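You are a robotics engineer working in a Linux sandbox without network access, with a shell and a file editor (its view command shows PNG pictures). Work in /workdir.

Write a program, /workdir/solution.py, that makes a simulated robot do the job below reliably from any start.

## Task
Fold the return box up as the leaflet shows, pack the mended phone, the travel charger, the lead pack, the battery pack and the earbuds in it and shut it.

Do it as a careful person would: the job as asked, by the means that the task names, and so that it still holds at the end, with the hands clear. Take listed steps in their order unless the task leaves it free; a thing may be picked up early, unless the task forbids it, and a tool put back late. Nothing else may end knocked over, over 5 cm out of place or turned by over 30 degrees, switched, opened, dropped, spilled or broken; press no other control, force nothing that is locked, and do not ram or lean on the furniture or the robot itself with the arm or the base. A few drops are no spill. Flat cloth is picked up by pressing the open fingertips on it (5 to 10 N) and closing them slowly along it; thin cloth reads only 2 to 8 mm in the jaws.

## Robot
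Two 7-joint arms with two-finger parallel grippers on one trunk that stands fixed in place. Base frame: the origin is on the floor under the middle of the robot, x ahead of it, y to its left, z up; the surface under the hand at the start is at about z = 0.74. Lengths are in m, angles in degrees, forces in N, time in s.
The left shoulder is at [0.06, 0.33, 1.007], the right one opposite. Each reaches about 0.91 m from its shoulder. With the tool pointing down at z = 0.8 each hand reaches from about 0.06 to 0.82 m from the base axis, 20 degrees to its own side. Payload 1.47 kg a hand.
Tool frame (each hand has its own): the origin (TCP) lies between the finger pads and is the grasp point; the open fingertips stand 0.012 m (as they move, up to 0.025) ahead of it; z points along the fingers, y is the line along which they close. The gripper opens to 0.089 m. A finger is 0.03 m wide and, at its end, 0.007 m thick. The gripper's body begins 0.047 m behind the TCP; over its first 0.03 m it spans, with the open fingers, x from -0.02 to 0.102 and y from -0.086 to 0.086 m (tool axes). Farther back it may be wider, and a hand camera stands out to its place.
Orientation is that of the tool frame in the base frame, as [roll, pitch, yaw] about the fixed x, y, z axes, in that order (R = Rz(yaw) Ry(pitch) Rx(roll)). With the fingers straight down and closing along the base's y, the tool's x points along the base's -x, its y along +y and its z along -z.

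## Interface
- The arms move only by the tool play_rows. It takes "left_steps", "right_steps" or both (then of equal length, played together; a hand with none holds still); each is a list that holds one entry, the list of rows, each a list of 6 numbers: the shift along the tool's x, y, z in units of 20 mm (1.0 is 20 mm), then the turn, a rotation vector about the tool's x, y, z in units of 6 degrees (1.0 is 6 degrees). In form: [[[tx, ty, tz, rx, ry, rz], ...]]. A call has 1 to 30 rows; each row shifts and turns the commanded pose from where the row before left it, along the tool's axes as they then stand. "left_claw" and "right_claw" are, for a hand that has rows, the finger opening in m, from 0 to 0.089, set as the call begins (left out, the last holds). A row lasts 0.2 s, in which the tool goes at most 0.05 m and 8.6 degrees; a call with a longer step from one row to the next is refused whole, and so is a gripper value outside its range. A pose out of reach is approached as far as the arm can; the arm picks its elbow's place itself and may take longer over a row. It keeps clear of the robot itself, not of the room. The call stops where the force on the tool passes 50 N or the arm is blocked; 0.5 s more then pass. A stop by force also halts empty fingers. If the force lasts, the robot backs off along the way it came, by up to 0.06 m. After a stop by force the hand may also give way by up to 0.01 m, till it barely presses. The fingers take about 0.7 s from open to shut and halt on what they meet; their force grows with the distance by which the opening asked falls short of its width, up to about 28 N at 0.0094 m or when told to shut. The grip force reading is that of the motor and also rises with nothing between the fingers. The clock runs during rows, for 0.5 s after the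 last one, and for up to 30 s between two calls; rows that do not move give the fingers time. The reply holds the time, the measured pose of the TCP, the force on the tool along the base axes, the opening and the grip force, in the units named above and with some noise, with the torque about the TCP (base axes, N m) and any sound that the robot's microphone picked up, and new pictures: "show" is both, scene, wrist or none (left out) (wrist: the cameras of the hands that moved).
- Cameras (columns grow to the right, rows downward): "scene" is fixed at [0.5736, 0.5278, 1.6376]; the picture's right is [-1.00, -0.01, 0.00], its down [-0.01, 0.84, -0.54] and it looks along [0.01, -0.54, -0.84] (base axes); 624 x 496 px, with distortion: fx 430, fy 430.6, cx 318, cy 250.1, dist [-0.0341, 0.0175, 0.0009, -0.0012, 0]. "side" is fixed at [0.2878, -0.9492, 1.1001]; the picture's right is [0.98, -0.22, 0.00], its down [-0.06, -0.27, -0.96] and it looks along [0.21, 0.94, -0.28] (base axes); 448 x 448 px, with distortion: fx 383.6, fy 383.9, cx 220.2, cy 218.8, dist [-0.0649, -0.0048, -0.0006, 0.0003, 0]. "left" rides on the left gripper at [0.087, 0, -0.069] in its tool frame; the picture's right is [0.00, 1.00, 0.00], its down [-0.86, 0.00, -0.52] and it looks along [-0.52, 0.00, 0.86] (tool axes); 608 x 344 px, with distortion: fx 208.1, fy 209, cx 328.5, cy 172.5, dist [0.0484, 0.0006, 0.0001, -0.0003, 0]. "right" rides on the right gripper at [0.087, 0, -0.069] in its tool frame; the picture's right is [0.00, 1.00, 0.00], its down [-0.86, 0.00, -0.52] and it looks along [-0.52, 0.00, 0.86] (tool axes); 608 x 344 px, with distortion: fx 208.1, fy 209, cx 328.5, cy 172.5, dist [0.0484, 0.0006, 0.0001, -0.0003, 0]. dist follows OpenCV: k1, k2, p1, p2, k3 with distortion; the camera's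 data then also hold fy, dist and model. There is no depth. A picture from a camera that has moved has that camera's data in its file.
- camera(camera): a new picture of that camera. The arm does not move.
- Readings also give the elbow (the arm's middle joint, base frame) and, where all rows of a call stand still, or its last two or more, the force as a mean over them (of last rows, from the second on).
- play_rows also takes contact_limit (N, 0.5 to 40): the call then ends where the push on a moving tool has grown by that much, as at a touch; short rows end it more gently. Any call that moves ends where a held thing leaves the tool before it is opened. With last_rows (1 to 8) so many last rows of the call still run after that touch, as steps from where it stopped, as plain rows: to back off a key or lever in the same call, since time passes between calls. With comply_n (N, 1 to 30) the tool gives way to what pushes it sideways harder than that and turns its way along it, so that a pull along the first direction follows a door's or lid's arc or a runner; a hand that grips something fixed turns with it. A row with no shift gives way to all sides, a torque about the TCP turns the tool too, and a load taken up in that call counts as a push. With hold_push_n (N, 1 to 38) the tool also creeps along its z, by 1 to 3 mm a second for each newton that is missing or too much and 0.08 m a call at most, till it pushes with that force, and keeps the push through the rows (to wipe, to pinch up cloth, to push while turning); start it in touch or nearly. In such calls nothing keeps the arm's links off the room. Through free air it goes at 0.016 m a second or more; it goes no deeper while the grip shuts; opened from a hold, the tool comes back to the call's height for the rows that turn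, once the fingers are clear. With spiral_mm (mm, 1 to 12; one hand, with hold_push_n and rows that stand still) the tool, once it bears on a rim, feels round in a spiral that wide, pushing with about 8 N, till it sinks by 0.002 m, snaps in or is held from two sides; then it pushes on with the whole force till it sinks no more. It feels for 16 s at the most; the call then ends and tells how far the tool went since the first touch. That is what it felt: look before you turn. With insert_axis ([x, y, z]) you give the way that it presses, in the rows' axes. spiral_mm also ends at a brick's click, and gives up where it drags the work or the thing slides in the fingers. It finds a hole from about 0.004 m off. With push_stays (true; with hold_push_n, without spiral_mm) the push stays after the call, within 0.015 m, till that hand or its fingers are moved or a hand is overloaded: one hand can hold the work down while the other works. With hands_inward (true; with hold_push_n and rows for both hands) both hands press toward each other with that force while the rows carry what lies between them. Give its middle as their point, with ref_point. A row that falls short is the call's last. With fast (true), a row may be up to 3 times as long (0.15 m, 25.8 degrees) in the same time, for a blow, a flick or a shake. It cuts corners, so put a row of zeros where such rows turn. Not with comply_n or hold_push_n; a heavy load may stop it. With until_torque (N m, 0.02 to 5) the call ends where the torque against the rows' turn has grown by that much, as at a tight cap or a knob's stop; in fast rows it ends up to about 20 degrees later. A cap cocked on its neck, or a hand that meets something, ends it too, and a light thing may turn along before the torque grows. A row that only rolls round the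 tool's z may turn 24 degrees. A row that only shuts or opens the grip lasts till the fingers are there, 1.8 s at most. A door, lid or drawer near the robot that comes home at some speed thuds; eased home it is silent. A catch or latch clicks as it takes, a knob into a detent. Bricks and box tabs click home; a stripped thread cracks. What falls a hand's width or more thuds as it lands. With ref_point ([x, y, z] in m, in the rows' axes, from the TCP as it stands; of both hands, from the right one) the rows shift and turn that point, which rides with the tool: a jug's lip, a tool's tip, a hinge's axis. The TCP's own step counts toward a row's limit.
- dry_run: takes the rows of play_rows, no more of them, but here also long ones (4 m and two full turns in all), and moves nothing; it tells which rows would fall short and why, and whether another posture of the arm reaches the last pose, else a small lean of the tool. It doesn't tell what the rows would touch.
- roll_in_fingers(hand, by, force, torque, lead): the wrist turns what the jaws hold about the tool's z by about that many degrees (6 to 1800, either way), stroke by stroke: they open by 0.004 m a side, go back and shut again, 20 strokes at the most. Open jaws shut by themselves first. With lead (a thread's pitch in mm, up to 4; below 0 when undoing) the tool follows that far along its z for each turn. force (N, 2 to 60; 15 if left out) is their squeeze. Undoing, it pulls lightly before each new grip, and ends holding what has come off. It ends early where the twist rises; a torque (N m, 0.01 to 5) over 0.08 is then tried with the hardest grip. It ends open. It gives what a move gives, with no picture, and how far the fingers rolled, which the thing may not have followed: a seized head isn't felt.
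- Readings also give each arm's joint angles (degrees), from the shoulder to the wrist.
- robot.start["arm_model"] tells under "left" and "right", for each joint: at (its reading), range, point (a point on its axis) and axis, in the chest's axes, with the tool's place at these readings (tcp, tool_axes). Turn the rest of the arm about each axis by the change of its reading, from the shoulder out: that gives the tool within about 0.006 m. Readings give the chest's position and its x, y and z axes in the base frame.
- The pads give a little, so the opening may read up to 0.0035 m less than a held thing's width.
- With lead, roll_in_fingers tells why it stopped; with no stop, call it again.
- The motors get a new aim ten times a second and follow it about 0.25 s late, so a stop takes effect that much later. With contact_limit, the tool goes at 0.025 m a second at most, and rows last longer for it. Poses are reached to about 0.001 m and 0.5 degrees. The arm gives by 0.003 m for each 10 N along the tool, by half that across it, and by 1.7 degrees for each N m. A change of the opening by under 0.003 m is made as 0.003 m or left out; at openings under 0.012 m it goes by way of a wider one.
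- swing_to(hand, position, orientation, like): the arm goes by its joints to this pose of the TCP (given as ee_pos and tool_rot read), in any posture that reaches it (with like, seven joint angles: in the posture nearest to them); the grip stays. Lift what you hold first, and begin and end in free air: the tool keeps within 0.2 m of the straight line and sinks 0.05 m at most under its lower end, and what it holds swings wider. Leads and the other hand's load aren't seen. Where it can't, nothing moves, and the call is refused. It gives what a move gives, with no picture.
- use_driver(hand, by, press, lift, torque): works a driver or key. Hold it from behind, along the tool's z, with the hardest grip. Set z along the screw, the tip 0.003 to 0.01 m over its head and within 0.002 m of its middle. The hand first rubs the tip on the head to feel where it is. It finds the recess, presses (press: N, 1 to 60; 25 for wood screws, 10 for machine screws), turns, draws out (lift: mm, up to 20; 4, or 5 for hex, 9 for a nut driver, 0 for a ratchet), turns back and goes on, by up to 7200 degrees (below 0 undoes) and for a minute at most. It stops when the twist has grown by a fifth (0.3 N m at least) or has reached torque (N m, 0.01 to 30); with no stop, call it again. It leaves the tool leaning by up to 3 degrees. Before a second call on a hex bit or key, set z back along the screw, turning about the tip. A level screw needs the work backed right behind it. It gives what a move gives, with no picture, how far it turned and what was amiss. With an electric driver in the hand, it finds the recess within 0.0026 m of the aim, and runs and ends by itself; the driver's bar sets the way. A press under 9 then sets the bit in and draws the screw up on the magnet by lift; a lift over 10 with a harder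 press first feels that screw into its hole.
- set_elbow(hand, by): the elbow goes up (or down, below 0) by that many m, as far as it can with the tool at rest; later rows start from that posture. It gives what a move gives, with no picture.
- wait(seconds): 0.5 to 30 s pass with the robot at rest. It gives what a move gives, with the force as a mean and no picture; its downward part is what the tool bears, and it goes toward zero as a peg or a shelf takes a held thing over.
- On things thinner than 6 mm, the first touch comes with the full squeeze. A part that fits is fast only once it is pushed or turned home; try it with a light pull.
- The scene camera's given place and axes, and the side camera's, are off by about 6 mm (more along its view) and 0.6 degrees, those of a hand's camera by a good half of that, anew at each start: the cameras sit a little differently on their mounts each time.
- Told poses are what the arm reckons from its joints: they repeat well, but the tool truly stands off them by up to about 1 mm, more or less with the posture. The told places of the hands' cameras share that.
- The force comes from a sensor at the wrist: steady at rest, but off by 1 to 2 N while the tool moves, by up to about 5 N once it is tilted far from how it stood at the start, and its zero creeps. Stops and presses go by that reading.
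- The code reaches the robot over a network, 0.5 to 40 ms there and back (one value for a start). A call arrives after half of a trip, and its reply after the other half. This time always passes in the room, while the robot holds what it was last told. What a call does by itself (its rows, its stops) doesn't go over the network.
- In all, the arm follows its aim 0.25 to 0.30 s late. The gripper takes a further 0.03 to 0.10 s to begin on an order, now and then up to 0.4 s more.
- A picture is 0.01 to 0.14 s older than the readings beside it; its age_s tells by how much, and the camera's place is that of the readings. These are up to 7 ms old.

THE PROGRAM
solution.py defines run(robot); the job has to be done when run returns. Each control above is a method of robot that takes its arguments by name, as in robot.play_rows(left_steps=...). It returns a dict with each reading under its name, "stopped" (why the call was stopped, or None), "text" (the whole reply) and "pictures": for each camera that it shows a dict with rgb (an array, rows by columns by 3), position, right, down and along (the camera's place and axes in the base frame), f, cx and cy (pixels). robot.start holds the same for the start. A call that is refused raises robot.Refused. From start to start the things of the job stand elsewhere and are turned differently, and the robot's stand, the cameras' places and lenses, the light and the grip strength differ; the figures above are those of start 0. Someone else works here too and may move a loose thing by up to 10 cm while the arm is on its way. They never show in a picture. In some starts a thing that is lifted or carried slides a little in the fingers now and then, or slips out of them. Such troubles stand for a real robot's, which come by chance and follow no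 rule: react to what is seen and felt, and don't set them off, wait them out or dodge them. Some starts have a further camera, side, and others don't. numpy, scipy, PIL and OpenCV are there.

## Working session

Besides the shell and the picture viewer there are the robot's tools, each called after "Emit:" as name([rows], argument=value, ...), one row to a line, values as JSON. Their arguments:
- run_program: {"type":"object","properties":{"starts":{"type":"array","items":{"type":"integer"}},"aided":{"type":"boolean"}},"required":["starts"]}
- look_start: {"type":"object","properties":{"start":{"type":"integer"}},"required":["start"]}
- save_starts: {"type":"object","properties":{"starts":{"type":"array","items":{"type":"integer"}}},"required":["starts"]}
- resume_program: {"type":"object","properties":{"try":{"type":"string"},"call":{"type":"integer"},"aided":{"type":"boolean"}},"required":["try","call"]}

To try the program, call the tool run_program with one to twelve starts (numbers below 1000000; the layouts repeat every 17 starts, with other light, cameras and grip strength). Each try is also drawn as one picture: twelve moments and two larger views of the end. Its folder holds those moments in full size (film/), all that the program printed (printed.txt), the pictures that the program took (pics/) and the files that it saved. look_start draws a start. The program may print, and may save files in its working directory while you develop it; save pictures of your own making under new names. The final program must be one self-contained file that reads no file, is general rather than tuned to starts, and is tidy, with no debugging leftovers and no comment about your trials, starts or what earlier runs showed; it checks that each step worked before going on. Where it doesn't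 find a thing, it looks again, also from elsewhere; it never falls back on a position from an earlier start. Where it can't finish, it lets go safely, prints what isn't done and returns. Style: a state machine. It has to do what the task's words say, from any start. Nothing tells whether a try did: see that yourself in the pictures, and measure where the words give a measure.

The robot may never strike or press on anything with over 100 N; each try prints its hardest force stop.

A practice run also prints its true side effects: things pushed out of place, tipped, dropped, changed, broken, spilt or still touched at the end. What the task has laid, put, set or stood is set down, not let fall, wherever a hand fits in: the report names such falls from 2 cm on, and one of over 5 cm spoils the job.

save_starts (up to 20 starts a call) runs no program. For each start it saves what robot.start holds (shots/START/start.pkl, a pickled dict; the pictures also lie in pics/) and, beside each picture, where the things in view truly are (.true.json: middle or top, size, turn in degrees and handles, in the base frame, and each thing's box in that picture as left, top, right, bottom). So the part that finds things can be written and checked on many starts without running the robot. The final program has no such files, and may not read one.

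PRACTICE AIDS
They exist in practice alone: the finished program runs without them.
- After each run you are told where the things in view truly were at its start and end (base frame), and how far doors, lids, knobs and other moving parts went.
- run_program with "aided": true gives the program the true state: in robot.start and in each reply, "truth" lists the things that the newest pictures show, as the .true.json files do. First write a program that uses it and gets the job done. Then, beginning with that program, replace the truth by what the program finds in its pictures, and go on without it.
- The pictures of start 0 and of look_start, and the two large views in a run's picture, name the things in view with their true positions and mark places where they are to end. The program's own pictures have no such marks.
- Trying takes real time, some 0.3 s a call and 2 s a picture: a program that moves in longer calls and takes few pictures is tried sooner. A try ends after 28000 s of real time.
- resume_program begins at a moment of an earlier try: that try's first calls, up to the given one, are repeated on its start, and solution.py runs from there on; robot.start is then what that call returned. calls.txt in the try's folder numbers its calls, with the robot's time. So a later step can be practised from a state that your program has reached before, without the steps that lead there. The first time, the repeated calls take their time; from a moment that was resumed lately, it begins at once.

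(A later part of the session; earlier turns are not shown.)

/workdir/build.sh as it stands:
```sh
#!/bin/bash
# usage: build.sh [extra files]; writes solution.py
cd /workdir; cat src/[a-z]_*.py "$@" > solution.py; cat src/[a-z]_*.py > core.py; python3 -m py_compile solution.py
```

```bash
cd /workdir && cat src/d_things.py src/e_bench.py src/f_steps.py src/g_plans.py
```

```text
# ---------------------------------------------------------------- seeing the things

Sighting = namedtuple('Sighting', 'pose support share')


def contrast(view, name):
    """An image in which a thing is brighter than both the wood and the card."""
    if name == 'earbuds':
        return 1.1 * view.red + 0.7 * view.blue
    return view.colour @ np.float32({'mended phone': (-0.8, 0, 0.2), 'travel charger': (-0.8, 0, 0),
                                     'lead pack': (2, -2, 0), 'battery pack': (-1, 0.3, 0)}[name])


def stain(view, name):
    """The pixels that have a thing's colour."""
    red, blue, bright = view.red, view.blue, view.colour[..., 1]
    return {
        'mended phone': (blue - red > 0.8) & (blue > 0.45) & (bright < 1.3),
        'travel charger': (bright < 0.7) & (blue > 0.17) & (blue - red < 0.85) & (red > -0.5),
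        'earbuds': (red > -0.03) & (blue > 0.25),
        'lead pack': (red > 0.1) & (blue < 0.15),
        'battery pack': (red < -0.5) & (blue < 0.45),
    }[name].astype(np.uint8) * view.clear


def silhouette(view, name, pose):
    """Points on a thing's outline in the picture: in its own frame, as pixels, and their normals."""
    hull = HULLS[name]
    pixels = view.project(carry(pose, hull))
    order = cv2.convexHull(pixels.astype(np.float32), returnPoints=False).ravel()
    order = np.r_[order, order[0]]
    run = np.r_[0, np.cumsum(length(np.diff(pixels[order], axis=0), axis=1))]
    stations = np.linspace(0, run[-1], 64, endpoint=False)
    points, ahead = (np.stack([np.interp(stations + lead, run, axis) for axis in hull[order].T], 1)
                     for lead in (0, 0.1))
    pixel, ahead = view.project(carry(pose, [points, ahead]))
    normal = unit((ahead - pixel) @ [[0, 1], [-1, 0]])
    return points, pixel, normal * np.sign(np.sum(normal * (pixel - pixel.mean(0)), 1, keepdims=True))


def fit_thing(view, name, pose_at, start, stiffness, reaches=(5, 3, 2)):
    """Fits a thing's outline to the picture's edges. `pose_at` makes its pose from the fitted values."""
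    image = contrast(view, name)
    values = start = np.array(start, float)
    for reach in (*reaches, None):
        points, pixel, normal = silhouette(view, name, pose_at(values))
        offset, found = snap(image, pixel, normal, reach or 2)
        shown = sample(view.clear, pixel[None])[0] > 0
        found &= shown
        if reach is None:
            return Sighting(pose_at(values), found.sum() / max(shown.sum(), 1), shown.mean())
        target = (pixel + offset[:, None] * normal)[found]

        def misfit(change):
            pixels = view.project(carry(pose_at(start + change), points[found]))
            return np.r_[np.sum((pixels - target) * normal[found], 1), change * stiffness]

        values = start + least_squares(misfit, values - start, loss='cauchy', f_scale=reach / 3,
                                       x_scale='jac', max_nfev=10, ftol=1e-3).x


def best_match(view, name, spot):
    """The place and yaw near a spot at which a thing's outline parts the picture most sharply."""
    image = contrast(view, name)
    height = THINGS[name].size[2] / 2
    middle = view.project(spot + height * UP)
    scale = view.focal[0] / length(spot - view.camera[:3, 3])
    shifts = corners(*[np.linspace(-1, 1, 21) * scale * max(THINGS[name].size) * 0.3] * 2)
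    best = -np.inf, None
    for yaw in range(0, 180, 10):
        _, pixel, normal = silhouette(view, name, shifted(planar(0, 0, yaw), spot))
        pixel, normal = pixel[::2] + shifts[:, None], normal[::2] * max(1.5, 2.5 * scale)
        drop = np.clip(sample(image, pixel - normal) - sample(image, pixel + normal), -0.3, 0.3)
        scores = np.where(sample(view.clear, pixel) > 0, drop, 0.08).mean(1)
        if scores.max() > best[0]:
            best = scores.max(), (*view.on_level(middle + shifts[scores.argmax()], spot[2] + height)[:2], yaw)
    return best[1]


def sightings(view, name, level_at):
    """Whatever in a picture has the colour and shape of a thing that lies flat on the bench or the card."""
    size, coloured = THINGS[name].size, stain(view, name)
    plain = (abs(view.red + 0.1) < 0.27) & (view.blue < 0.55) & (view.colour[..., 1] > 0.4) & (coloured == 0)
    _, _, boxes, middles = cv2.connectedComponentsWithStats(
        cv2.morphologyEx(cv2.medianBlur(coloured, 3), cv2.MORPH_CLOSE, disc(3)))
    for (_, _, wide, high, area), middle in zip(boxes[1:], middles[1:]):
        spot = view.on_level(middle, size[2] * 0.7)
        level, scale = level_at(spot), view.focal[0] / ((spot - view.camera[:3, 3]) @ view.camera[:3, 2])
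        if level is None or area < 0.08 * size[0] * size[1] * scale ** 2 or max(wide, high) > 2 * length(size) * scale:
            continue
        sighting = fit_thing(view, name, lambda values: shifted(planar(*values), level * UP),
                             best_match(view, name, np.r_[spot[:2], level]), 0.01)
        if sighting.support < 0.6 or sighting.share < 0.55:
            continue
        inside = fill(np.zeros_like(coloured), view.project(carry(sighting.pose, HULLS[name])))
        ring = (cv2.dilate(inside, disc(6)) - cv2.dilate(inside, disc(3))) & view.clear
        rim = (cv2.dilate(inside, disc(3)) - cv2.erode(inside, disc(1))) & view.clear
        is_screen = name == 'travel charger' and stain(view, 'mended phone')[rim > 0].mean() > 0.15
        if coloured[inside & view.clear > 0].mean() > 0.1 and plain[ring > 0].mean() > 0.6 and not is_screen:
            yield sighting


def find_thing(views, name, level_at):
    """A thing's pose: the nearest sighting among those that agree best, or None."""
    found = [(sighting, length(sighting.pose[:3, 3] - view.camera[:3, 3]))
             for view in views for sighting in sightings(view, name, level_at)]

    def merit(entry):
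        votes = sum((other.support - 0.6) * other.share for other, _ in found
                    if mismatch(other.pose, entry[0].pose)[0] < 20)
        return votes + entry[0].support * entry[0].share - entry[1] / 1000

    return max(found, key=merit)[0].pose if found else None


# ---------------------------------------------------------------- the bench

class Bench:
    """The bench's front edge and back wall, and the room that its furnishings leave."""

    LEAFLET_SLANT = 0.45
    STAND_FRONT = 175.0

    def __init__(self, views, box, things):
        total, count = 0, 0
        for view in views:
            wood = (abs(view.red) < 0.07) & (abs(view.blue) < 0.12) & (view.colour[..., 1] > 0.3)
            wood = cv2.morphologyEx(cv2.medianBlur(wood.astype(np.uint8), 3), cv2.MORPH_OPEN, disc(3))
            wood, seen = view.from_above(wood.astype(np.float32))
            total, count = total + wood * seen, count + seen
        share = total / np.maximum(count, 1)
        rise = np.convolve(np.sum(share > 0.7, 1), (1, 1, 1, -1, -1, -1), 'same')
        front = np.argmax(rise[:100])
        self.edge, self.wall = GRID[[front, front + 110 + np.argmin(rise[front + 110:])], 0, 0]
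        loose = np.zeros(share.shape, np.uint8)
        for outline in panel_outlines(box, {}) + [carry(pose, HULLS[name] * 1.3) for name, pose in things.items()]:
            fill(loose, cells_of(outline))
        free = (share > 0.15) | (cv2.dilate(loose, disc(3)) > 0) | (GRID[..., 0] < self.edge + 12)
        free = cv2.morphologyEx(free.astype(np.uint8), cv2.MORPH_CLOSE, disc(2))
        self.distance = CELL * np.subtract(*(cv2.distanceTransform(mask, cv2.DIST_L2, 5) for mask in (free, 1 - free)))

    def room(self, points):
        """How far points are from the furnishings. The leaflet leans back, which gives more room higher up."""
        cells = cells_of(points - points[..., 2:] * (self.LEAFLET_SLANT, 0, 0)).round().astype(int)
        row, column = (np.clip(cells[..., 1 - axis], 0, size - 1) for axis, size in enumerate(self.distance.shape))
        return np.minimum(self.distance[row, column], self.wall - points[..., 0])


# ---------------------------------------------------------------- tool poses in the box frame

class Crease:
    """The tool poses that put a fingertip's edge against the panel beyond a crease."""

    def __init__(self, point, outward, span, heading):
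        self.point, self.span = np.r_[point, 0.0], span
        self.outward, self.axes = np.array([cos(outward), sin(outward), 0]), attitude(heading)

    def at(self, out, height, opening=0.0):
        edge = -(self.outward @ self.axes)[:2] * (FINGER_HALF_WIDTH, FINGER_THICKNESS + opening / 2)
        return fingertip(self.point + out * self.outward + height * UP, self.axes, opening, edge)

    def arc(self, angle, radius):
        return self.at(radius * cos(angle), radius * sin(angle) + np.interp(angle, (60, 180), (0, CARD)))

    def beside(self, height):
        return self.at(self.span + 6, height)


# One hand works the crease while the other holds the blank down at `hold`, with a `drift` that
# readies it for the worker's push. Card springs back, so a panel is bent well past its place.
Fold = namedtuple('Fold', 'hand crease hold force drift preload peak')
FOLDS = {
    'front wall': Fold('left', Crease((-61.5, 62.5), 180, 101, 90),
                       fingertip((20, -50, 0), attitude(0, 0, -14)), 30, (-2, 0, 0), 8, None),
    'flap': Fold('left', Crease((221.4, 10), 0, 39, 90),
                 fingertip((125, 0, 0), attitude(-90, -25)), 30, (2, 0, 0), 14, 110),
    **{f'{hand} {part}': Fold(hand, Crease((u, v * sign), 90 * sign, span, -90 * sign),
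                              fingertip((hold_u, -hold_v * sign, 0), attitude(0, 0, -12 * sign)),
                              28, (0, 2 * sign, 0), 12, 160)
       for hand, sign in SIGN.items()
       for part, u, v, span, hold_u, hold_v in (('side', -15, 111.5, 47.2, 20, 62), ('wing', 179, 107.5, 38, 175, 58))},
}
EARS = {'front': -1, 'back': 1}
LID_HINGE = np.array([61.5, 0, 48.6])
LID_DEPTH = 112.7
FLAP_DEPTH = 39.0
TUCK_OPENING = 70.0
WALL_PRESS = fingertip((-58, 0, 55), attitude(0))
SIDE_GRIP = frame((0, 111.5, 42), attitude(0))
WING_GRIP = frame((168, 106, 31), attitude(0))
FLOOR_HOLD = fingertip((20, -20, 0), attitude(-90, -10, -15))
LOOKOUT = {hand: fingertip((50, 120 * sign, 190), attitude(0, -20)) for hand, sign in SIGN.items()}
REST = {hand: fingertip((400, 300 * sign, 220), attitude(0)) for hand, sign in SIGN.items()}


def behind_ear(hand, ear, angle):
    """The pose in which the fingers lie against the outside of an upright side's ear at that angle."""
    sign, end = SIGN[hand], EARS[ear]
    axes = attitude(-sign * (90 if ear == 'front' else 135), 0, -4 * sign)
    along = np.array([end * cos(angle), -sign * sin(angle), 0])
    outward = np.array([end * sin(angle), sign * cos(angle), 0])
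    fingers = np.r_[corners((-15, 15), (-7, 7), (0,)), corners((-15, 15), (-11, 11), (-35,))] @ axes.T
    root = np.array([58 * end, 111.5 * sign, 10.4])
    return fingertip(root + 36 * along + (CARD / 2 - np.min(fingers @ outward)) * outward, axes)


def astride(near, far, height):
    """The pose in which the open jaws stand on both sides of the front wall."""
    return fingertip(((near + far) / 2, 62.5, height), attitude(90), far - near)


def lid_pusher(u, height, lean=0):
    return fingertip((u, 20, height), attitude(0, 0, lean), edge=(-FINGER_HALF_WIDTH, 0))


def on_lid(angle, radius):
    """The pose that holds the lid at that angle from the upright, leaning aside for the other hand."""
    u, _, height = LID_HINGE + rotation((0, -angle, 0)) @ (CARD / 2, 0, radius)
    return lid_pusher(u, height, min(25, angle / 2))


def tucker(u, height, lean=0):
    return fingertip((u, 0, height), attitude(180, lean), TUCK_OPENING, (-FINGER_HALF_WIDTH, 0))


def lifted_wing(angle, rise=0.0):
    return hinged(PANELS['back wall'].hinge, (0, -1, 0), angle) @ shifted(WING_GRIP, rise * UP)


# ---------------------------------------------------------------- the steps of the job

State = enum.Enum('State', 'SURVEY LOOK PARK SLIDE SIDE FRONT_WALL FOLD RAISE_LID PACK SHUT RECOVER DONE')

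# folds: the angle at which the step leaves each crease, and the least that counts as done.
# poses: the (hand, pose) pairs for which the step needs reach and room.
Step = namedtuple('Step', 'name state folds poses')


def fold_poses(name):
    hand, crease, hold = FOLDS[name][:3]
    return [(hand, crease.beside(0)), (hand, crease.beside(80)), (OTHER[hand], hold)]


def side_step(hand):
    sweeps = [(hand, behind_ear(hand, ear, angle)) for ear in EARS for angle in (-55, -25, 10, 60)]
    return Step(f'{hand} side', State.SIDE,
                {f'{hand} side': (90, 70), **{f'{hand} {ear} ear': (78, 50) for ear in EARS}},
                fold_poses(f'{hand} side') + sweeps)


SHUT_POSES = [('left', lid_pusher(205, 160)), ('left', lid_pusher(205, 70)), ('left', lifted_wing(0)),
              ('right', tucker(-90, 40, -22)), ('right', tucker(-85, 78))]
STEPS = [
    side_step('left'), side_step('right'),
    Step('front wall', State.FRONT_WALL, {'front wall': (89.5, 78), 'wall top': (86, 65), 'inner wall': (94, 65)},
         fold_poses('front wall')),
    *(Step(name, State.FOLD, {name: angles}, fold_poses(name))
      for name, angles in (('left wing', (94, 78)), ('right wing', (94, 78)), ('flap', (53, 35)))),
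    Step('raising the lid', State.RAISE_LID, {'back wall': (37, 24)}, SHUT_POSES),
    Step('packing', State.PACK, {}, SHUT_POSES),
    Step('shutting the lid', State.SHUT, {'back wall': (88, 80), 'lid': (92, 82), 'flap': (86, 70)}, SHUT_POSES),
]


# ---------------------------------------------------------------- where to work on the box

HAND_CORNERS = hand_outline(0, 200)
SHUT_HAND = hand_outline(0, 12)


def hindrance(boxes, step, bench, spare=0.0):
    """For each pose of the box, by how much it lacks the reach, room and support that a step needs."""
    worst = 0
    for hand, pose in step.poses:
        tools = boxes @ pose
        points = carry(tools, HAND_CORNERS)
        cramped = excess(10 + spare, bench.room(points).min(1)) + excess(bench.STAND_FRONT + spare, tools[:, 0, 3])
        worst = np.maximum(worst, strain(tools, hand, spare) + cramped)
    front = carry(boxes, corners((-61.5,), (-111.5, 0, 111.5), (0,)))[..., 0] - bench.edge
    return worst + excess(np.add((-35, 4, -35), spare / 2), front).max(1)


def sweep_of(box, place, folds):
    """The points that the box, and the fingers which slide it, pass through on the way to a place."""
    points = np.r_[box_points(folds), carry(SIDE_GRIP, hand_outline(30, 30))]
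    way = np.array([planar(*values) for values in np.linspace(place_of(box), place_of(place), 9)])
    return carry(way, points).reshape(-1, 3)


def work_zone(box, place, folds, step):
    """The points near the bench that have to be free of things for a step done at a place."""
    points = [carry(place @ pose, SHUT_HAND) for _, pose in step.poses]
    points = np.concatenate(points + ([] if place is box else [sweep_of(box, place, folds)]))
    return points[points[:, 2] < 40]


def in_the_way(zone, things):
    return [name for name, pose in things.items() if len(zone) and gap(zone, *thing_block(name, pose)).min() < 7]


def choose_place(box, folds, steps, bench, things):
    """Where the box should lie for the next step: as it lies if that will do, else where most steps can be done."""
    if hindrance(box[None], steps[0], bench)[0] < 1:
        return box
    places = corners(bench.edge + np.arange(65, 260, 8), np.arange(-120, 201, 20), np.arange(-16, 41, 4))
    boxes = np.array([planar(*values) for values in places])
    cost = 3 * hindrance(boxes, steps[0], bench, 8) + length((places - place_of(box)) * (1, 1, 2), axis=1) / 25
    best = np.argsort(cost)[:1200]
    boxes, cost, card = boxes[best], cost[best], carry(boxes[best], box_points(folds))
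    cost += 3 * (excess(15, bench.room(card).min(1)) + excess(bench.STAND_FRONT + 20, card[..., 0].min(1)))
    for step in steps[1:]:
        cost += np.minimum(hindrance(boxes, step, bench, 5), 12) / 3
    best = np.argsort(cost)[:60]
    moved = [len(in_the_way(work_zone(box, place, folds, steps[0]), things)) for place in boxes[best]]
    place = boxes[best[np.argmin(cost[best] + 3 * np.array(moved))]]
    return box if length((place_of(place) - place_of(box)) * (1, 1, 3)) < 8 else place


# ---------------------------------------------------------------- how to carry a thing

# grip: the tool's pose in the thing's frame. goal: the thing's pose once it is set down.
Transfer = namedtuple('Transfer', 'cost hand width grip goal')
HOVER_HEIGHT = 62.0
APPROACH_HEIGHT = 120.0


def grips_of(name):
    """The ways to take a thing from above, upright or tilted about the line on which the jaws close."""
    width, depth, height = THINGS[name].size
    for heading, across, cost in ((90, width, 0), (-90, width, 0), (0, depth, 2), (180, depth, 2)):
        for tilt in (0, -14, 14, -28, 28) if across < 75 else ():
            axes = attitude(heading, tilt * cos(heading), tilt * sin(heading))
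            level = height - 11 if across > 60 else 5
            yield cost + abs(tilt) / 5, across, fingertip((0, 0, level + 12 * abs(sin(tilt))), axes, across)


def awkwardness(hand, tool, opening, bench, blocks):
    """By how much a hand that comes down to a pose lacks reach and room."""
    tools = np.array([tool, raised(tool, HOVER_HEIGHT), raised(tool, APPROACH_HEIGHT)])
    points = carry(tools[:2], hand_outline(opening, 14)).reshape(-1, 3)
    nearest = min(gap(points, *block).min() for block in blocks)
    return (strain(tools, hand).max() + stretch(tool, hand) / 200 + excess(10, bench.room(points).min())
            + excess(7, nearest) + 3 * excess(1, nearest))


def plan_transfer(name, pose, goals, bench, blocks):
    """The easiest way to bring a thing to one of the goals, which come with a cost each."""
    picks = sorted(((cost + awkwardness(hand, pose @ grip, width + 16, bench, blocks), hand, width, grip)
                    for cost, width, grip in grips_of(name) for hand in HANDS), key=lambda pick: pick[0])
    best = Transfer(np.inf, *[None] * 4)
    for (cost, hand, width, grip), (extra, goal) in itertools.product(picks, goals):
        if cost + extra < best.cost - 2:
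            total = cost + extra + awkwardness(hand, goal @ grip, width + 5, bench, blocks)
            best = min(best, Transfer(total, hand, width, grip, goal), key=lambda transfer: transfer.cost)
    return best


def parking_goals(name, pose, box, zone, bench, others):
    """Free spots on a thing's side of the box, the better the nearer they are and the farther from the zone."""
    radius = length(THINGS[name].size[:2]) / 2
    spots = GRID[::5, ::5].reshape(-1, 3)
    same_side = carry(inverse(box), spots)[:, 1] * carry(inverse(box), pose[:3, 3])[1] > 0
    spots = spots[same_side & (spots[:, 0] > bench.edge + radius + 15) & (bench.room(spots) > radius + 25)]
    distance = cKDTree(zone[:, :2]).query(spots[:, :2])[0] - radius
    cost = (excess(100, distance) / 8 + excess(25, distance) + length(spots - pose[:3, 3], axis=1) / 80
            + excess(spots[:, 0], 620) / 10)
    for block in others:
        cost += excess(radius + 30, gap(spots, *block))
    return [(cost[index] + extra, planar(*spots[index, :2], yaw)) for index in np.argsort(cost)[:8]
            for extra, yaw in ((0, yaw_of(pose)), *((1, yaw_of(box) + turn) for turn in (0, 90, 180, 270)))]
```

```bash
cd /workdir && cat src/h_job.py
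```

```text
# ---------------------------------------------------------------- the job

class Job:
    """A state machine. After every action LOOK checks the result and chooses the next action."""

    TRIES_PER_STEP = 4
    TROUBLES_ALLOWED = 25
    CREASE_DWELL = 6

    def __init__(self, robot):
        self.robot, self.arms = robot, Arms(robot)
        self.mounts = {hand: np.zeros(6) for hand in HANDS}
        self.box = self.bench = self.place = self.zone = None
        self.folds, self.things, self.packed = {}, {}, set()
        self.steps, self.tries, self.unchecked = list(STEPS), Counter(), False

    @property
    def step(self):
        return self.steps[0]

    def run(self):
        actions = {State.SURVEY: self.survey, State.LOOK: self.look, State.PARK: self.park, State.SLIDE: self.slide,
                   State.SIDE: self.fold_side, State.FRONT_WALL: self.fold_front_wall, State.FOLD: self.fold_panel,
                   State.RAISE_LID: self.raise_lid, State.PACK: self.pack, State.SHUT: self.shut,
                   State.RECOVER: self.recover}
        state = State.SURVEY
        while state is not State.DONE:
            try:
                state = actions[state]()
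            except (Trouble, self.robot.Refused) as trouble:
                print(f'{state.name} ({self.step.name}): {trouble}')
                self.tries['troubles'] += 1
                state = State.RECOVER if self.tries['troubles'] <= self.TROUBLES_ALLOWED else State.DONE
        self.finish()

    def recover(self):
        """Lets go and lifts the hands, one after the other."""
        for hand in sorted(HANDS, key=lambda hand: abs(self.arms.force(hand)[2])):
            self.arms.aim[hand] = self.arms.pose(hand)
            opening = self.arms.opening(hand)
            if opening > 1:
                self.arms.go(hand, jaws=opening + 8, pause=3)
            self.arms.go(hand, self.arms.above(hand, 170), step=25, free=True)
        return State.LOOK if self.bench else State.SURVEY

    def finish(self):
        try:
            if self.steps:
                print('Not done:', ', '.join(step.name for step in self.steps))
                self.recover()
            self.arms.move({hand: [REST[hand]] for hand in HANDS})
        except (Trouble, self.robot.Refused) as trouble:
            print(f'The hands did not reach their rest: {trouble}')

    # ------------------------------------------------------------ moving about the box

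    def follow(self, hand, *poses, **options):
        return self.arms.go(hand, *(self.box @ pose for pose in poses), **options)

    def together(self, ways, jaws=None, **options):
        return self.arms.move({hand: [self.box @ pose for pose in way] for hand, way in ways.items()}, jaws, **options)

    def felt(self, hand):
        return self.arms.force(hand) @ self.box[:3, :3]

    def lift(self, height):
        self.arms.move({hand: [self.arms.above(hand, height)] for hand in HANDS}, free=True)

    # ------------------------------------------------------------ looking

    def view(self, hand, picture=None):
        picture = picture or self.arms.picture(hand)
        return View(picture, self.arms.pose(hand), self.arms.opening(hand), self.mounts[hand])

    def views_from(self, poses):
        self.arms.move({hand: [pose] for hand, pose in poses.items()}, dict.fromkeys(poses, 0), pause=2, free=True)
        return [self.view(hand) for hand in poses]

    def level_at(self, spot):
        """The height at which a thing would lie at a spot, or None where none can."""
        if within(PANELS['floor'].outline, carry(inverse(self.box), [spot]))[0]:
            return CARD
        if self.bench is None:
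            return 0 if 200 < spot[0] < 900 and abs(spot[1]) < 600 else None
        return 0 if spot[0] > self.bench.edge and self.bench.room(spot * (1, 1, 0)) > -15 else None

    def notice(self, views):
        for name in THINGS:
            pose = find_thing(views, name, self.level_at)
            phone = self.things.get('mended phone') if name == 'travel charger' else None
            if pose is not None and (phone is None or gap(pose[:3, 3], *thing_block('mended phone', phone)) > 5):
                self.things[name] = pose

    def track(self, views):
        """Follows the box through the small shifts that working on it brings about."""
        self.box, _ = fit_box(views, self.box, self.folds, PANEL_NAMES, reaches=(12, 5, 2))

    def survey(self):
        """Finds the blank, the things and the bench's room, and how the hand cameras sit on their mounts."""
        start = self.robot.start['pictures']
        views = [self.view(hand, None if self.tries['troubles'] else start.get(hand)) for hand in HANDS]
        for hand in sorted(HANDS, key=lambda hand: SIGN[hand] * self.arms.aim[hand][1, 3]):
            self.arms.swing(hand, REST[hand])
        views += self.views_from(REST)
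        views += self.views_from({hand: fingertip((510, 170 * SIGN[hand], 210), attitude(0, -36)) for hand in HANDS})
        self.box = find_box(views, {})
        if self.box is None:
            raise Trouble('the blank is not in sight')
        views += self.views_from({hand: self.box @ LOOKOUT[hand] for hand in HANDS})
        views += self.views_from({hand: self.box @ fingertip((10, 115 * SIGN[hand], 90), attitude(0)) for hand in HANDS})
        self.box, _ = fit_box(views, self.box, {}, PANEL_NAMES, mounts=list(self.mounts.values()))
        self.notice(views[2:-2])
        self.bench = Bench(views, self.box, self.things)
        return State.LOOK

    def overview(self):
        self.lift(100)
        views = self.views_from({hand: self.box @ LOOKOUT[hand] for hand in HANDS})
        for hand in HANDS:
            if self.arms.is_cramped(hand):
                self.arms.swing(hand, self.box @ LOOKOUT[hand])
        for view in views:
            rows, columns = np.indices(view.clear.shape)
            spots = view.on_level(np.stack([columns, rows], -1), 0)
            view.card[self.bench.room(spots) < 8] = 0
        return views

    def locate(self, views):
        """Measures the box's pose, and the creases that were last worked on."""
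        expected = {name: angles[0] for name, angles in self.step.folds.items()} if self.unchecked else {}
        self.box, _ = fit_box(views, self.box, {**self.folds, **expected}, PANEL_NAMES)
        if expected:
            self.folds.update(scan_folds(views, self.box, self.folds, expected))
            self.box, _ = fit_box(views, self.box, self.folds, PANEL_NAMES)
        self.unchecked = False

    def step_is_done(self):
        if self.step.state is State.PACK:
            return self.packed == set(THINGS)
        return all(self.is_folded(name) for name in self.step.folds)

    def is_folded(self, name):
        return self.folds.get(name, 0) >= self.step.folds[name][1]

    def is_in_berth(self, name):
        if name not in self.things:
            return False
        away, turned = mismatch(self.box @ berth_of(name), self.things[name])
        return away < 5 and turned < 8

    def look(self):
        views = self.overview()
        self.locate(views)
        self.things.update({name: self.box @ berth_of(name) for name in self.packed})
        if self.step.state is not State.SHUT:
            self.notice(views)
            self.packed = {name for name in THINGS if self.is_in_berth(name)}
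        if self.step_is_done():
            self.steps.pop(0)
        if not self.steps or self.tries[self.step.name] >= self.TRIES_PER_STEP:
            return State.DONE
        loose = {name: pose for name, pose in self.things.items() if name not in self.packed}
        may_slide = self.is_upright('left side') and not self.folds.get('back wall') and self.tries['slide', self.step.name] < 3
        self.place = choose_place(self.box, self.folds, self.steps, self.bench, loose) if may_slide else self.box
        self.zone = work_zone(self.box, self.place, self.folds, self.step)
        if in_the_way(self.zone, loose):
            return State.PARK
        if self.place is not self.box:
            return State.SLIDE
        if self.step.folds:
            self.tries[self.step.name] += 1
            self.unchecked = True
        return self.step.state

    def is_upright(self, name):
        return self.folds.get(name, 0) > 70

    # ------------------------------------------------------------ folding

    def hold(self, fold):
        """Holds the blank down with one hand and brings the other over the panel's edge."""
        holder, beside = OTHER[fold.hand], fold.crease.beside
        self.together({holder: [raised(fold.hold, height) for height in (90, 25, 11, 5)],
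                       fold.hand: [beside(90), beside(30)]}, dict.fromkeys(HANDS, 0))
        self.arms.press(holder, fold.force, self.box[:3, :3] @ fold.drift)
        self.track([self.view(hand) for hand in HANDS])

    def engage(self, hand, crease, preload, level=None):
        """Pushes a fingertip straight against a flat panel's cut edge, so that friction will take the edge along.

        Returns the shift of the hand's aim that gives this push, and the force as it reads without any.
        """
        if self.follow(hand, crease.beside(3), contact_limit=6):
            raise Trouble('something lies beside the panel')
        self.follow(hand, pause=2)
        zero = self.felt(hand)
        if level is None:
            for level in (-0.5, -1.5, -2.5):
                self.follow(hand, crease.beside(level), pause=2)
                bearing_force = (self.felt(hand) - zero)[2]
                if bearing_force > 0.8:
                    break
            level += excess(bearing_force, 1.2) / 3.3
        shift = level * UP - crease.outward * preload / 1.7
        self.follow(hand, crease.at(crease.span + 1, level), shifted(crease.at(crease.span, 0), shift), pause=2)
        for _ in range(3):
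            force = self.felt(hand) - zero
            error = (force - crease.outward * preload) * (1, 1, 0)
            if length(error) < 2 and force[2] < 3:
                break
            shift += error / 2.2 + UP * excess(force[2], 1.5) / 4
            self.follow(hand, shifted(crease.at(crease.span, 0), shift), pause=2)
        return shift, zero

    def bend(self, name):
        """Breaks a panel's crease by its edge, gets under the edge and bends the panel over."""
        hand, crease, *_, preload, peak = FOLDS[name]
        span, grip = crease.span, crease.span - 9
        for attempt in range(3):
            if attempt or self.folds.get(name, 0) < 12:
                shift, zero = self.engage(hand, crease, preload + 2 * attempt)
                self.follow(hand, *(shifted(crease.arc(angle, span), shift * (1 + angle / 250))
                                    for angle in (3, 8, 15, 23, 32)), pause=1)
            self.follow(hand, crease.beside(16), crease.beside(5), crease.beside(2), pause=2)
            zero = self.felt(hand)
            self.follow(hand, *(crease.at(span * cos(angle) - np.interp(angle, (45, 90), (5, 0)),
                                          max(1.5, span * sin(angle) - 9))
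                                for angle in (15, 22, 30, 38, 48, 58, 70, 82)), pause=2)
            if length(self.felt(hand) - zero) > 1.2:
                break
            self.follow(hand, crease.at(10, span + 12), crease.beside(span + 12), crease.beside(30))
        else:
            raise Trouble(f'the {name} does not come up')
        self.follow(hand, *(crease.arc(angle, grip) for angle in (*np.arange(95, peak - 8, 13), peak - 7, peak)), pause=1)
        if peak > 120:
            self.arms.wait(self.CREASE_DWELL)
        self.follow(hand, *(crease.arc(angle, grip) for angle in np.arange(peak - 18, 100, -18)),
                    crease.arc(85, span - 4), crease.arc(72, span + 3), raised(crease.arc(72, span + 20), 75), pause=1)

    def fold_panel(self):
        self.hold(FOLDS[self.step.name])
        self.bend(self.step.name)
        return State.LOOK

    def fold_side(self):
        """Stands a side up and bends both its ears inward."""
        name, hand = self.step.name, FOLDS[self.step.name].hand
        self.hold(FOLDS[name])
        if not self.is_folded(name):
            self.bend(name)
            self.folds[name] = self.step.folds[name][0]
            self.track([self.view(hand), self.view(OTHER[hand])])
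        for ear in EARS:
            if not self.is_folded(f'{hand} {ear} ear'):
                start = behind_ear(hand, ear, -55)
                self.arms.go(hand, self.arms.above(hand, 75))
                self.follow(hand, raised(start, 75), raised(start, 22), start,
                            *(behind_ear(hand, ear, angle) for angle in np.linspace(-35, 142, 12)))
                self.arms.wait(4)
                self.follow(hand, *(behind_ear(hand, ear, angle) for angle in (127, 112, 97)),
                            raised(behind_ear(hand, ear, 97), 75))
        return State.LOOK

    def fold_front_wall(self):
        """Stands the front wall up, rolls its inner half over the ears and clicks the tabs into the floor."""
        fold = FOLDS['front wall']
        hand, crease, span = fold.hand, fold.crease, fold.crease.span

        def arc(angle, radius):
            return crease.at(radius * cos(angle), radius * sin(angle))

        def over_top(angle, radius, opening=0):
            return crease.at(radius * cos(angle) - 1, 48.4 + radius * sin(angle), opening)

        self.hold(fold)
        shift, _ = self.engage(hand, crease, fold.preload)
        self.follow(hand, *(shifted(arc(angle, span - np.interp(angle, (0, 5, 12, 20, 26), (0, 1, 4, 8, 12))), shift)
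                            for angle in (2, 5, 8, 12, 16, 20, 23, 26)), pause=1)
        self.follow(hand, arc(18, span), crease.at(span + 8, 25), pause=2)
        self.track([self.view(hand), self.view(OTHER[hand])])
        shift, zero = self.engage(hand, crease, 6, level=1.5)
        for angles in ((3, 7, 12, 17, 22), (28, 35, 42, 50, 60, 70, 80, 90, 100)):
            self.follow(hand, *(shifted(arc(angle, span - np.interp(angle, (0, 12, 22, 42, 60, 100), (0, 6, 12, 20, 24, 21))),
                                        shift * np.interp(angle, (30, 70), (1, 0))) for angle in angles), pause=2)
        self.follow(hand, over_top(125, 38), over_top(140, 40), pause=2)
        if length(self.felt(hand) - zero) < 0.8:
            raise Trouble('the front wall does not come up')
        self.follow(hand, over_top(140, 40, 58), jaws=58, pause=2)
        self.follow(hand, over_top(155, 41, 58), over_top(170, 41, 58), over_top(180, 42, 58))
        for near, far, height in ((-83, -25, 40), (-74, -26, 36), (-66, -26, 32), (-64, -28, 25), (-65, -28, 14),
                                  (-65, -28, 6), (-66, -35, 6), (-66, -42, 6), (-65, -49, 6), (-63.5, -54, 6)):
            self.follow(hand, astride(near, far, height), jaws=far - near, pause=2)
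            if (self.felt(hand) - zero)[2] > 25:
                raise Trouble('the inner wall does not go down')
        self.follow(hand, jaws=0, pause=3)
        self.follow(hand, astride(-64.5, -56, 6), pause=2)
        self.follow(hand, jaws=30, pause=3)
        self.arms.go(hand, self.arms.above(hand, 80))
        self.together({hand: [raised(WALL_PRESS, 80)], OTHER[hand]: [raised(fold.hold, 90), LOOKOUT[OTHER[hand]]]}, {hand: 0})
        self.follow(hand, raised(WALL_PRESS, 62), WALL_PRESS)
        self.arms.press(hand, 12)
        return State.LOOK

    def raise_lid(self):
        """Takes the lid by a wing and swings it up far enough for the back wall to stay raised."""
        self.together({'right': [raised(FLOOR_HOLD, height) for height in (90, 25, 11, 5)],
                       'left': [lifted_wing(0, 90), lifted_wing(0, 50)]}, {'right': 0, 'left': 30})
        self.arms.press('right', 15)
        start = self.folds.get('back wall', 0)
        self.follow('left', lifted_wing(start, 50), lifted_wing(start, 20), lifted_wing(start), pause=1)
        self.follow('left', jaws=0, pause=3)
        self.follow('left', *(lifted_wing(angle) for angle in np.linspace(start, 84, 11)))
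        self.arms.wait(2)
        self.follow('left', *(lifted_wing(angle) for angle in (72, 60, 50, 42)))
        self.follow('left', jaws=30, pause=3)
        self.follow('left', lifted_wing(42, 50), fingertip((100, 130, 170), attitude(0)))
        return State.LOOK

    def slide(self):
        """Takes the box by its left side and slides it to where the next step can be done."""
        self.tries['slide', self.step.name] += 1
        self.follow('left', shifted(SIDE_GRIP, 60 * UP), jaws=30)
        self.arms.go('right', REST['right'])
        self.follow('left', SIDE_GRIP, pause=1)
        self.follow('left', jaws=0, pause=3)
        if not 0.3 < self.arms.opening('left') < 6:
            raise Trouble('the side is not between the fingers')
        way = [planar(*values) for values in np.linspace(place_of(self.box), place_of(self.place), 6)]
        self.arms.go('left', *(shifted(box @ SIDE_GRIP, UP) for box in way), step=12, pause=1)
        self.box = self.place
        self.follow('left', jaws=30, pause=3)
        return State.LOOK

    # ------------------------------------------------------------ carrying things

    def blocks_beside(self, name):
        return [thing_block(other, pose) for other, pose in self.things.items() if other != name]

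    def plan(self, name, goals):
        return plan_transfer(name, self.things[name], goals, self.bench,
                             self.blocks_beside(name) + box_blocks(self.box, self.folds))

    def parking_plan(self, name):
        zone = np.r_[self.zone, carry(self.box, box_points(self.folds)), carry(self.place, box_points(self.folds))]
        return self.plan(name, parking_goals(name, self.things[name], self.box, zone, self.bench, self.blocks_beside(name)))

    def packing_plan(self, name):
        direct = self.plan(name, [(0, self.box @ berth_of(name) @ planar(0, 0, turn)) for turn in (0, 180)])
        if direct.cost < 20 or self.tries['carry', name] > 1:
            return direct
        return min(direct, self.parking_plan(name), key=lambda transfer: transfer.cost)

    def park(self):
        loose = {name: pose for name, pose in self.things.items() if name not in self.packed}
        return self.transfer(in_the_way(self.zone, loose)[0], self.parking_plan)

    def pack(self):
        name = next(name for name in THINGS if name not in self.packed)
        if name not in self.things:
            self.search(name)
        return self.transfer(name, self.packing_plan)

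    def search(self, name):
        for x, y, lean in ((380, 150, 0), (420, 380, -15), (520, 200, -36), (480, 380, -36)):
            self.notice(self.views_from({hand: fingertip((x, y * SIGN[hand], 230), attitude(0, lean)) for hand in HANDS}))
            if name in self.things:
                return
        raise Trouble(f'the {name} is not in sight')

    def gate(self, tool):
        """A tool pose drawn forward of the lid and the leaflet, where the hand has room to turn."""
        return shifted(tool, -excess(carry(inverse(self.box), tool[:3, 3])[0], 10) * self.box[:3, 0])

    def approach(self, name, plan_for):
        """Brings the open jaws over a thing, following it if it turns out to lie elsewhere."""
        for _ in range(4):
            transfer, known = plan_for(name), self.things.pop(name)
            hand, tool = transfer.hand, known @ transfer.grip
            self.lift(APPROACH_HEIGHT)
            high = raised(tool, APPROACH_HEIGHT)
            self.arms.go(OTHER[hand], REST[OTHER[hand]])
            self.arms.go(hand, raised(self.gate(high), 150), high, raised(tool, HOVER_HEIGHT),
                         jaws=transfer.width + 16, pause=2, free=True)
            seen = find_thing([self.view(hand)], name, self.level_at)
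            if seen is None:
                raise Trouble(f'the {name} is not where it was')
            self.things[name] = min((seen @ planar(0, 0, turn) for turn in (0, 180)), key=lambda pose: length(pose - known))
            away, turned = mismatch(known, seen)
            if away < 8 and turned < 10:
                return transfer
        raise Trouble(f'the {name} does not lie still')

    def transfer(self, name, plan_for):
        """Picks a thing up and sets it down at the goal of a plan."""
        _, hand, width, grip, goal = self.approach(name, plan_for)
        self.tries['carry', name] += 1
        source = self.things.pop(name)
        tool = source @ grip
        self.arms.go(hand, raised(tool, 45), raised(tool, THINGS[name].size[2] + 10))
        if self.arms.go(hand, tool, contact_limit=6):
            raise Trouble(f'the fingers met something on the way down to the {name}')
        self.arms.go(hand, jaws=0, pause=4)
        if abs(self.arms.opening(hand) - width) > 5:
            raise Trouble(f'the {name} is not between the fingers')
        try:
            lifted = shifted(tool, 57 * UP)
            self.arms.go(hand, lifted, self.gate(lifted), shifted(goal @ grip, 55 * UP), pause=2, holding=True)
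            grip = self.grip_as_seen(hand, name, grip)
            self.set_down(hand, goal @ grip, width)
        except Slipped:
            raise
        except Trouble:
            self.arms.go(hand, self.arms.above(hand, HOVER_HEIGHT), shifted(tool, 57 * UP), holding=True)
            self.set_down(hand, tool, width)
            raise
        self.things[name] = goal
        self.view(hand)
        return State.LOOK

    def grip_as_seen(self, hand, name, grip):
        """The tool's pose on a held thing, which may have slid or tipped between the pads."""
        view = self.view(hand)

        def held(values):
            return view.tool @ frame((values[0], 0, values[1]), rotation((0, values[2], 0))) @ inverse(grip)

        sighting = fit_thing(view, name, held, (0, 0, 0), 0.3, (12, 6, 3))
        return inverse(sighting.pose) @ view.tool if sighting.support > 0.65 else grip

    def set_down(self, hand, tool, width):
        self.arms.go(hand, shifted(tool, 50 * UP), shifted(tool, 26 * UP), holding=True)
        self.arms.go(hand, shifted(tool, -1.5 * UP), contact_limit=3, holding=True)
        if (self.arms.pose(hand) - tool)[2, 3] > 9:
            raise Trouble('something is in the way of the load')
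        self.arms.go(hand, jaws=width + 5, pause=3)
        self.arms.go(hand, self.arms.above(hand, 80), pause=1, free=True)

    # ------------------------------------------------------------ shutting

    def shut(self):
        """One hand pushes the lid over; the other keeps the box from sliding, then tucks the flap in."""
        self.together({'left': [lid_pusher(205, 175)], 'right': [tucker(-75, 120, -22)]},
                      {'left': 0, 'right': TUCK_OPENING})
        self.together({'left': [lid_pusher(205, 100), lid_pusher(195, 70)],
                       'right': [tucker(-75, 40, -22), tucker(-63.5, 40, -22)]})
        self.follow('left', *(lid_pusher(59.5 + 159 * cos(angle), 159 * sin(angle) - 25) for angle in range(40, 91, 10)))
        self.follow('left', *(on_lid(angle, radius) for angle, radius in
                              ((10, 80), (20, 75), (30, 68), (40, 60), (50, 55), (56, 50), (60, 50))), pause=1)
        self.check_push('left', 15)
        hinge_u, _, hinge_height = LID_HINGE + rotation((0, -60, 0)) @ (0, 0, LID_DEPTH)
        self.follow('right', tucker(-90, 45, -22), tucker(-85, 78))
        self.follow('right', *(tucker(hinge_u - FLAP_DEPTH * sin(angle) - CARD / 2,
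                                      max(54, hinge_height + FLAP_DEPTH * cos(angle) - 12))
                               for angle in (113, 122, 130, 138, 146, 154, 162)), pause=1)
        self.check_push('right', 20)
        for angle, u in ((66, -49), (72, -49), (78, -51)):
            self.together({'left': [on_lid(angle, 50)], 'right': [tucker(u, 54)]}, pause=1)
            self.check_push('left', 25)
        self.follow('right', tucker(-65, 56), tucker(-65, 85))
        self.follow('left', on_lid(84, 50))
        self.follow('right', tucker(-38, 85), tucker(-38, 65), tucker(-38, 56))
        self.arms.press('right', 12)
        self.follow('left', lid_pusher(0, 100, 25))
        self.arms.wait(8)
        return State.LOOK

    def check_push(self, hand, limit):
        if length(self.arms.force(hand)) > limit:
            raise Trouble('the lid jams')


def run(robot):
    Job(robot).run()
```

```bash
cd /workdir && cat dbg.py off.py res.py t4.py; ls runs | tail -20; nproc; free -g
```

```text
# ================================================================ practice recorder (not part of the program)
import inspect, pickle, builtins, traceback
np.set_printoptions(precision=1, suppress=True, linewidth=200)
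def say(*a):
    with open('log.txt', 'a') as f: builtins.print(*a, file=f)
def print(*a):
    say('PRINT', *a); builtins.print(*a)
class Recorder:
    def __init__(s, robot):
        s.r = robot; s.Refused = robot.Refused; s.start = robot.start; s.calls = []; s.truth = {}; s.fresh = set(); s.last = {}; s.jobs = {}
        s.keep('start', {}, robot.start)
    def box(s):
        b = s.truth.get('return box')
        if not b: return None
        return planar(b['centre'][0] * 1000, b['centre'][1] * 1000, (b['yaw'] + 180) % 180 - 90)
    def thing(s, n):
        t = s.truth[n]; return frame((t['centre'][0] * 1000, t['centre'][1] * 1000, (t['centre'][2] - t['size'][2] / 2) * 1000 - 740), rotation((0, 0, t['yaw'])))
    def keep(s, name, args, o):
        s.last.update(o); tr = o.get('truth')
        if tr:
            if isinstance(tr, dict): tr = tr.get('things', tr)
            s.fresh = {t['name'] for t in tr}; s.truth.update({t['name']: t for t in tr})
        c = {**s.last, 'pictures': None, **o}
        c['pictures'] = {k: {**p, 'rgb': cv2.imencode('.png', np.asarray(p['rgb']))[1]} for k, p in (o.get('pictures') or {}).items()}
        s.calls.append((name, args, c, dict(s.truth)))
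    def state(s):
        ab = lambda k: ''.join(w[0] for w in k.split()[2:]).upper()
        B = s.box()
        if B is None: return ''
        return '| ' + ' '.join(f"{ab(k)}{t['now']:.0f}" for k, t in s.truth.items() if 'now' in t and abs(t['now']) > 0.5 and k in s.fresh) + ' B(%.0f,%.0f,%.0f)' % tuple(place_of(B))
    def __getattr__(s, name):
        def call(**args):
            st = [f for f in inspect.stack(0)[1:] if not isinstance(f.frame.f_locals.get('self'), Arms) and not f.function.startswith('<') and f.function not in ('follow', 'together', 'g', 'view', 'lift', 'views_from')]
            o = getattr(s.r, name)(**args); s.keep(name, args, o)
            if name == 'camera': return o
            job = next((f.frame.f_locals['self'] for f in st if isinstance(f.frame.f_locals.get('self'), Job)), None)
            B = getattr(job, 'box', None)
            if B is None: B = np.eye(4)
            msg = f"#{BASE + len(s.calls) - 1} {o['clock']:.0f}s {st[0].function}:{st[0].lineno}"
            for h in HANDS:
                if name == 'play_rows' and h + '_steps' not in args: continue
                P = frame(np.array(s.last[h + '_ee_pos']) * 1000 - (0, 0, 740), Rotation.from_euler('xyz', s.last[h + '_tool_rot'], degrees=True).as_matrix())
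                w = s.last[h + '_width'] * 1000; p = carry(inverse(B) @ P, (0, 0, tip_depth(w))); F = B[:3, :3].T @ s.last[h + '_force']
                msg += f" {h[0].upper()}({p[0]:.0f},{p[1]:.0f},{p[2]:.1f}) F({F[0]:.0f},{F[1]:.0f},{F[2]:.0f})" + (f" w{w:.1f}" if w > 1 else '')
            extra = [l[:140] for l in o['text'].split('\n') if l and not l.startswith(('clock', 'left_', 'right_', 'chest', 'left joints allow', 'right joints allow', 'picture'))]
            if name != 'camera': say(msg, *extra, s.state())
            return o
        return call
    def dump(s):
        pickle.dump(s.calls, open('calls.pkl', 'wb')); pickle.dump(s.jobs, open('jobs.pkl', 'wb'))
def true_folds():
    return {(k[11:].replace('lid ', '') if k != 'return box lid' else 'lid'): t['now'] for k, t in REC.truth.items() if 'now' in t}
ASSIST = True
BASE = 0
def wrap(name, after):
    f = getattr(Job, name)
    def g(self, *a, **k):
        r = f(self, *a, **k)
        if REC.truth: after(self, r, *a)
        return r
    setattr(Job, name, g)
def _box(tag):
    def after(self, r, *a):
        e = place_of(inverse(REC.box()) @ self.box); tf = true_folds()
        bad = {k: (round(self.folds.get(k, 0)), round(v)) for k, v in tf.items() if abs(self.folds.get(k, 0) - v) > 8}
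        say(f'  {tag} {self.step.name} err', e, bad)
        if ASSIST:
            if length(e[:2]) > 3 or abs(e[2]) > 1.5: say('  ASSIST box', tag, self.step.name, e); self.box = REC.box()
            if tag == 'locate':
                for k, (nom, least) in self.step.folds.items():
                    if (self.folds.get(k, 0) >= least) != (tf[k] >= least): say('  ASSIST fold', k, self.folds.get(k, 0), tf[k]); self.folds[k] = tf[k]
    return after
wrap('track', _box('track')); wrap('locate', _box('locate'))
def _things(self, r, *a):
    say('  things', {n[:4]: '%.0f,%.0f' % mismatch(p, REC.thing(n)) for n, p in self.things.items() if n in REC.truth})
wrap('notice', _things)
def _grip(self, r, hand, name, grip):
    T = self.arms.pose(hand); f = lambda g: (T @ inverse(g))[:3, 3] - REC.thing(name)[:3, 3]
    say('  inhand', name, 'nominal err', f(grip), 'seen err', f(r), 'tilt', REC.truth[name]['tilt'], angles_of(T @ inverse(r) @ grip, hand)[1:])
wrap('grip_as_seen', _grip)
wrap('transfer', lambda self, r, name, p: say('  placed', name, place_of(inverse(self.things[name]) @ REC.thing(name)), 'tilt', REC.truth[name]['tilt']))
wrap('plan', lambda self, r, name, g: say('  plan', name, f'{r.cost:.0f}', r.hand, r.width, angles_of(self.things[name] @ r.grip, r.hand), place_of(r.goal)))
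_look = Job.look
def look(self):
    st = _look(self)
    say('STATE', st.name, self.steps and self.step.name, 'call', BASE + len(REC.calls) - 1, f"{REC.last['clock']:.0f}s", place_of(self.box), '->' if st in (State.SLIDE, State.PARK) else '', place_of(self.place) if st in (State.SLIDE, State.PARK) else '', [np.round(REC.last[h + '_joint angles']).astype(int).tolist() for h in HANDS])
    REC.jobs[BASE + len(REC.calls) - 1] = (st.name, pickle.dumps({k: (v.__dict__ if k == 'bench' else [t.name for t in v] if k == 'steps' else v) for k, v in self.__dict__.items() if k not in ('robot', 'arms')}))
    return st
Job.look = look
_run = run
def run(robot):
    global REC
    REC = Recorder(robot)
    try: _run(REC)
    except Exception: say(traceback.format_exc())
    finally: REC.dump()
from core import *
import pickle, glob, time
from mont import mont
np.set_printoptions(precision=1,suppress=True,linewidth=200)
def load(d): return pickle.load(open(d+'/calls.pkl','rb'))
def tool(o,h): return frame(np.multiply(o[h+'_ee_pos'],1000)-740*UP,Rotation.from_euler('xyz',o[h+'_tool_rot'],degrees=True).as_matrix())
def pic(o,h):
    p=dict(o['pictures'][h]); p['rgb']=cv2.imdecode(p['rgb'],1); return p
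def views_of(call,mounts):
    o=call[2]
    return [View(pic(o,h),tool(o,h),o[h+'_width']*1000,mounts[h]) for h in HANDS if h in o['pictures']]
def true_box(call):
    b=call[3]['return box']; return planar(b['centre'][0]*1000,b['centre'][1]*1000,(b['yaw']+180)%180-90)
def true_folds(call):
    return {k[11:].replace('lid ','') if k!='return box lid' else 'lid':t['now'] for k,t in call[3].items() if 'now' in t}
def true_thing(call,n):
    t=call[3][n]; return frame((t['centre'][0]*1000,t['centre'][1]*1000,(t['centre'][2]-t['size'][2]/2)*1000-740),rotation((0,0,t['yaw'])))
"""usage: res.py RUNDIR CALL [extra.py]: builds a solution.py that goes on from the LOOK that ended at that call"""
import sys, pickle, zlib, base64, subprocess
d,call=sys.argv[1],int(sys.argv[2])
st,blob=pickle.load(open(d+'/jobs.pkl','rb'))[call]
open('/tmp/resume.py','w').write(f'''
import zlib, base64
BASE = {call}
def survey(self):
    d = pickle.loads(zlib.decompress(base64.b64decode({base64.b64encode(zlib.compress(blob))!r})))
    b = Bench.__new__(Bench); b.__dict__ = d.pop('bench'); names = d.pop('steps')
    self.__dict__.update(d); self.bench = b; self.steps = [t for t in STEPS if t.name in names]
    if self.unchecked: self.tries[self.step.name] -= 1
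    self.unchecked = False
    return State.LOOK
Job.survey = survey
''')
subprocess.run(['./build.sh','dbg.py','/tmp/resume.py']+sys.argv[3:])
from off import *
import itertools
res={}
for d in sorted(glob.glob('runs/036_start*')):
    c=load(d)
    if len(c)<5: continue
    for sub in ((0,1,2,3,4),(0,2,3,4),(0,3,4),(0,4),(0,2,4)):
        m={h:np.zeros(6) for h in HANDS}
        V=[views_of(c[i],m) for i in range(5)]
        box=find_blank(V[0])
        vs=sum((V[i] for i in sub),[])
        box,_=fit_box(vs,box,{},PANEL_NAMES,mounts=list(m.values()))
        if sub==(0,1,2,3,4): ref=box
        res.setdefault(sub,[]).append(np.r_[place_of(inverse(ref)@box),place_of(inverse(true_box(c[0]))@box)])
for k,v in res.items(): print(k,np.abs(v).max(0),np.round(np.mean(v,0),2),np.round(np.std(v,0),2))
032_start11
033_start11
034_start11
035_start11
036_start17
036_start18
036_start19
036_start20
036_start21
036_start22
036_start23
036_start24
036_start25
036_start27
036_start29
036_start31
037_start11
037_start3
037_start4
038_start11
2
               total        used        free      shared  buff/cache   available
Mem:               3           0           3           0           0           3
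Swap:              0           0           0
```

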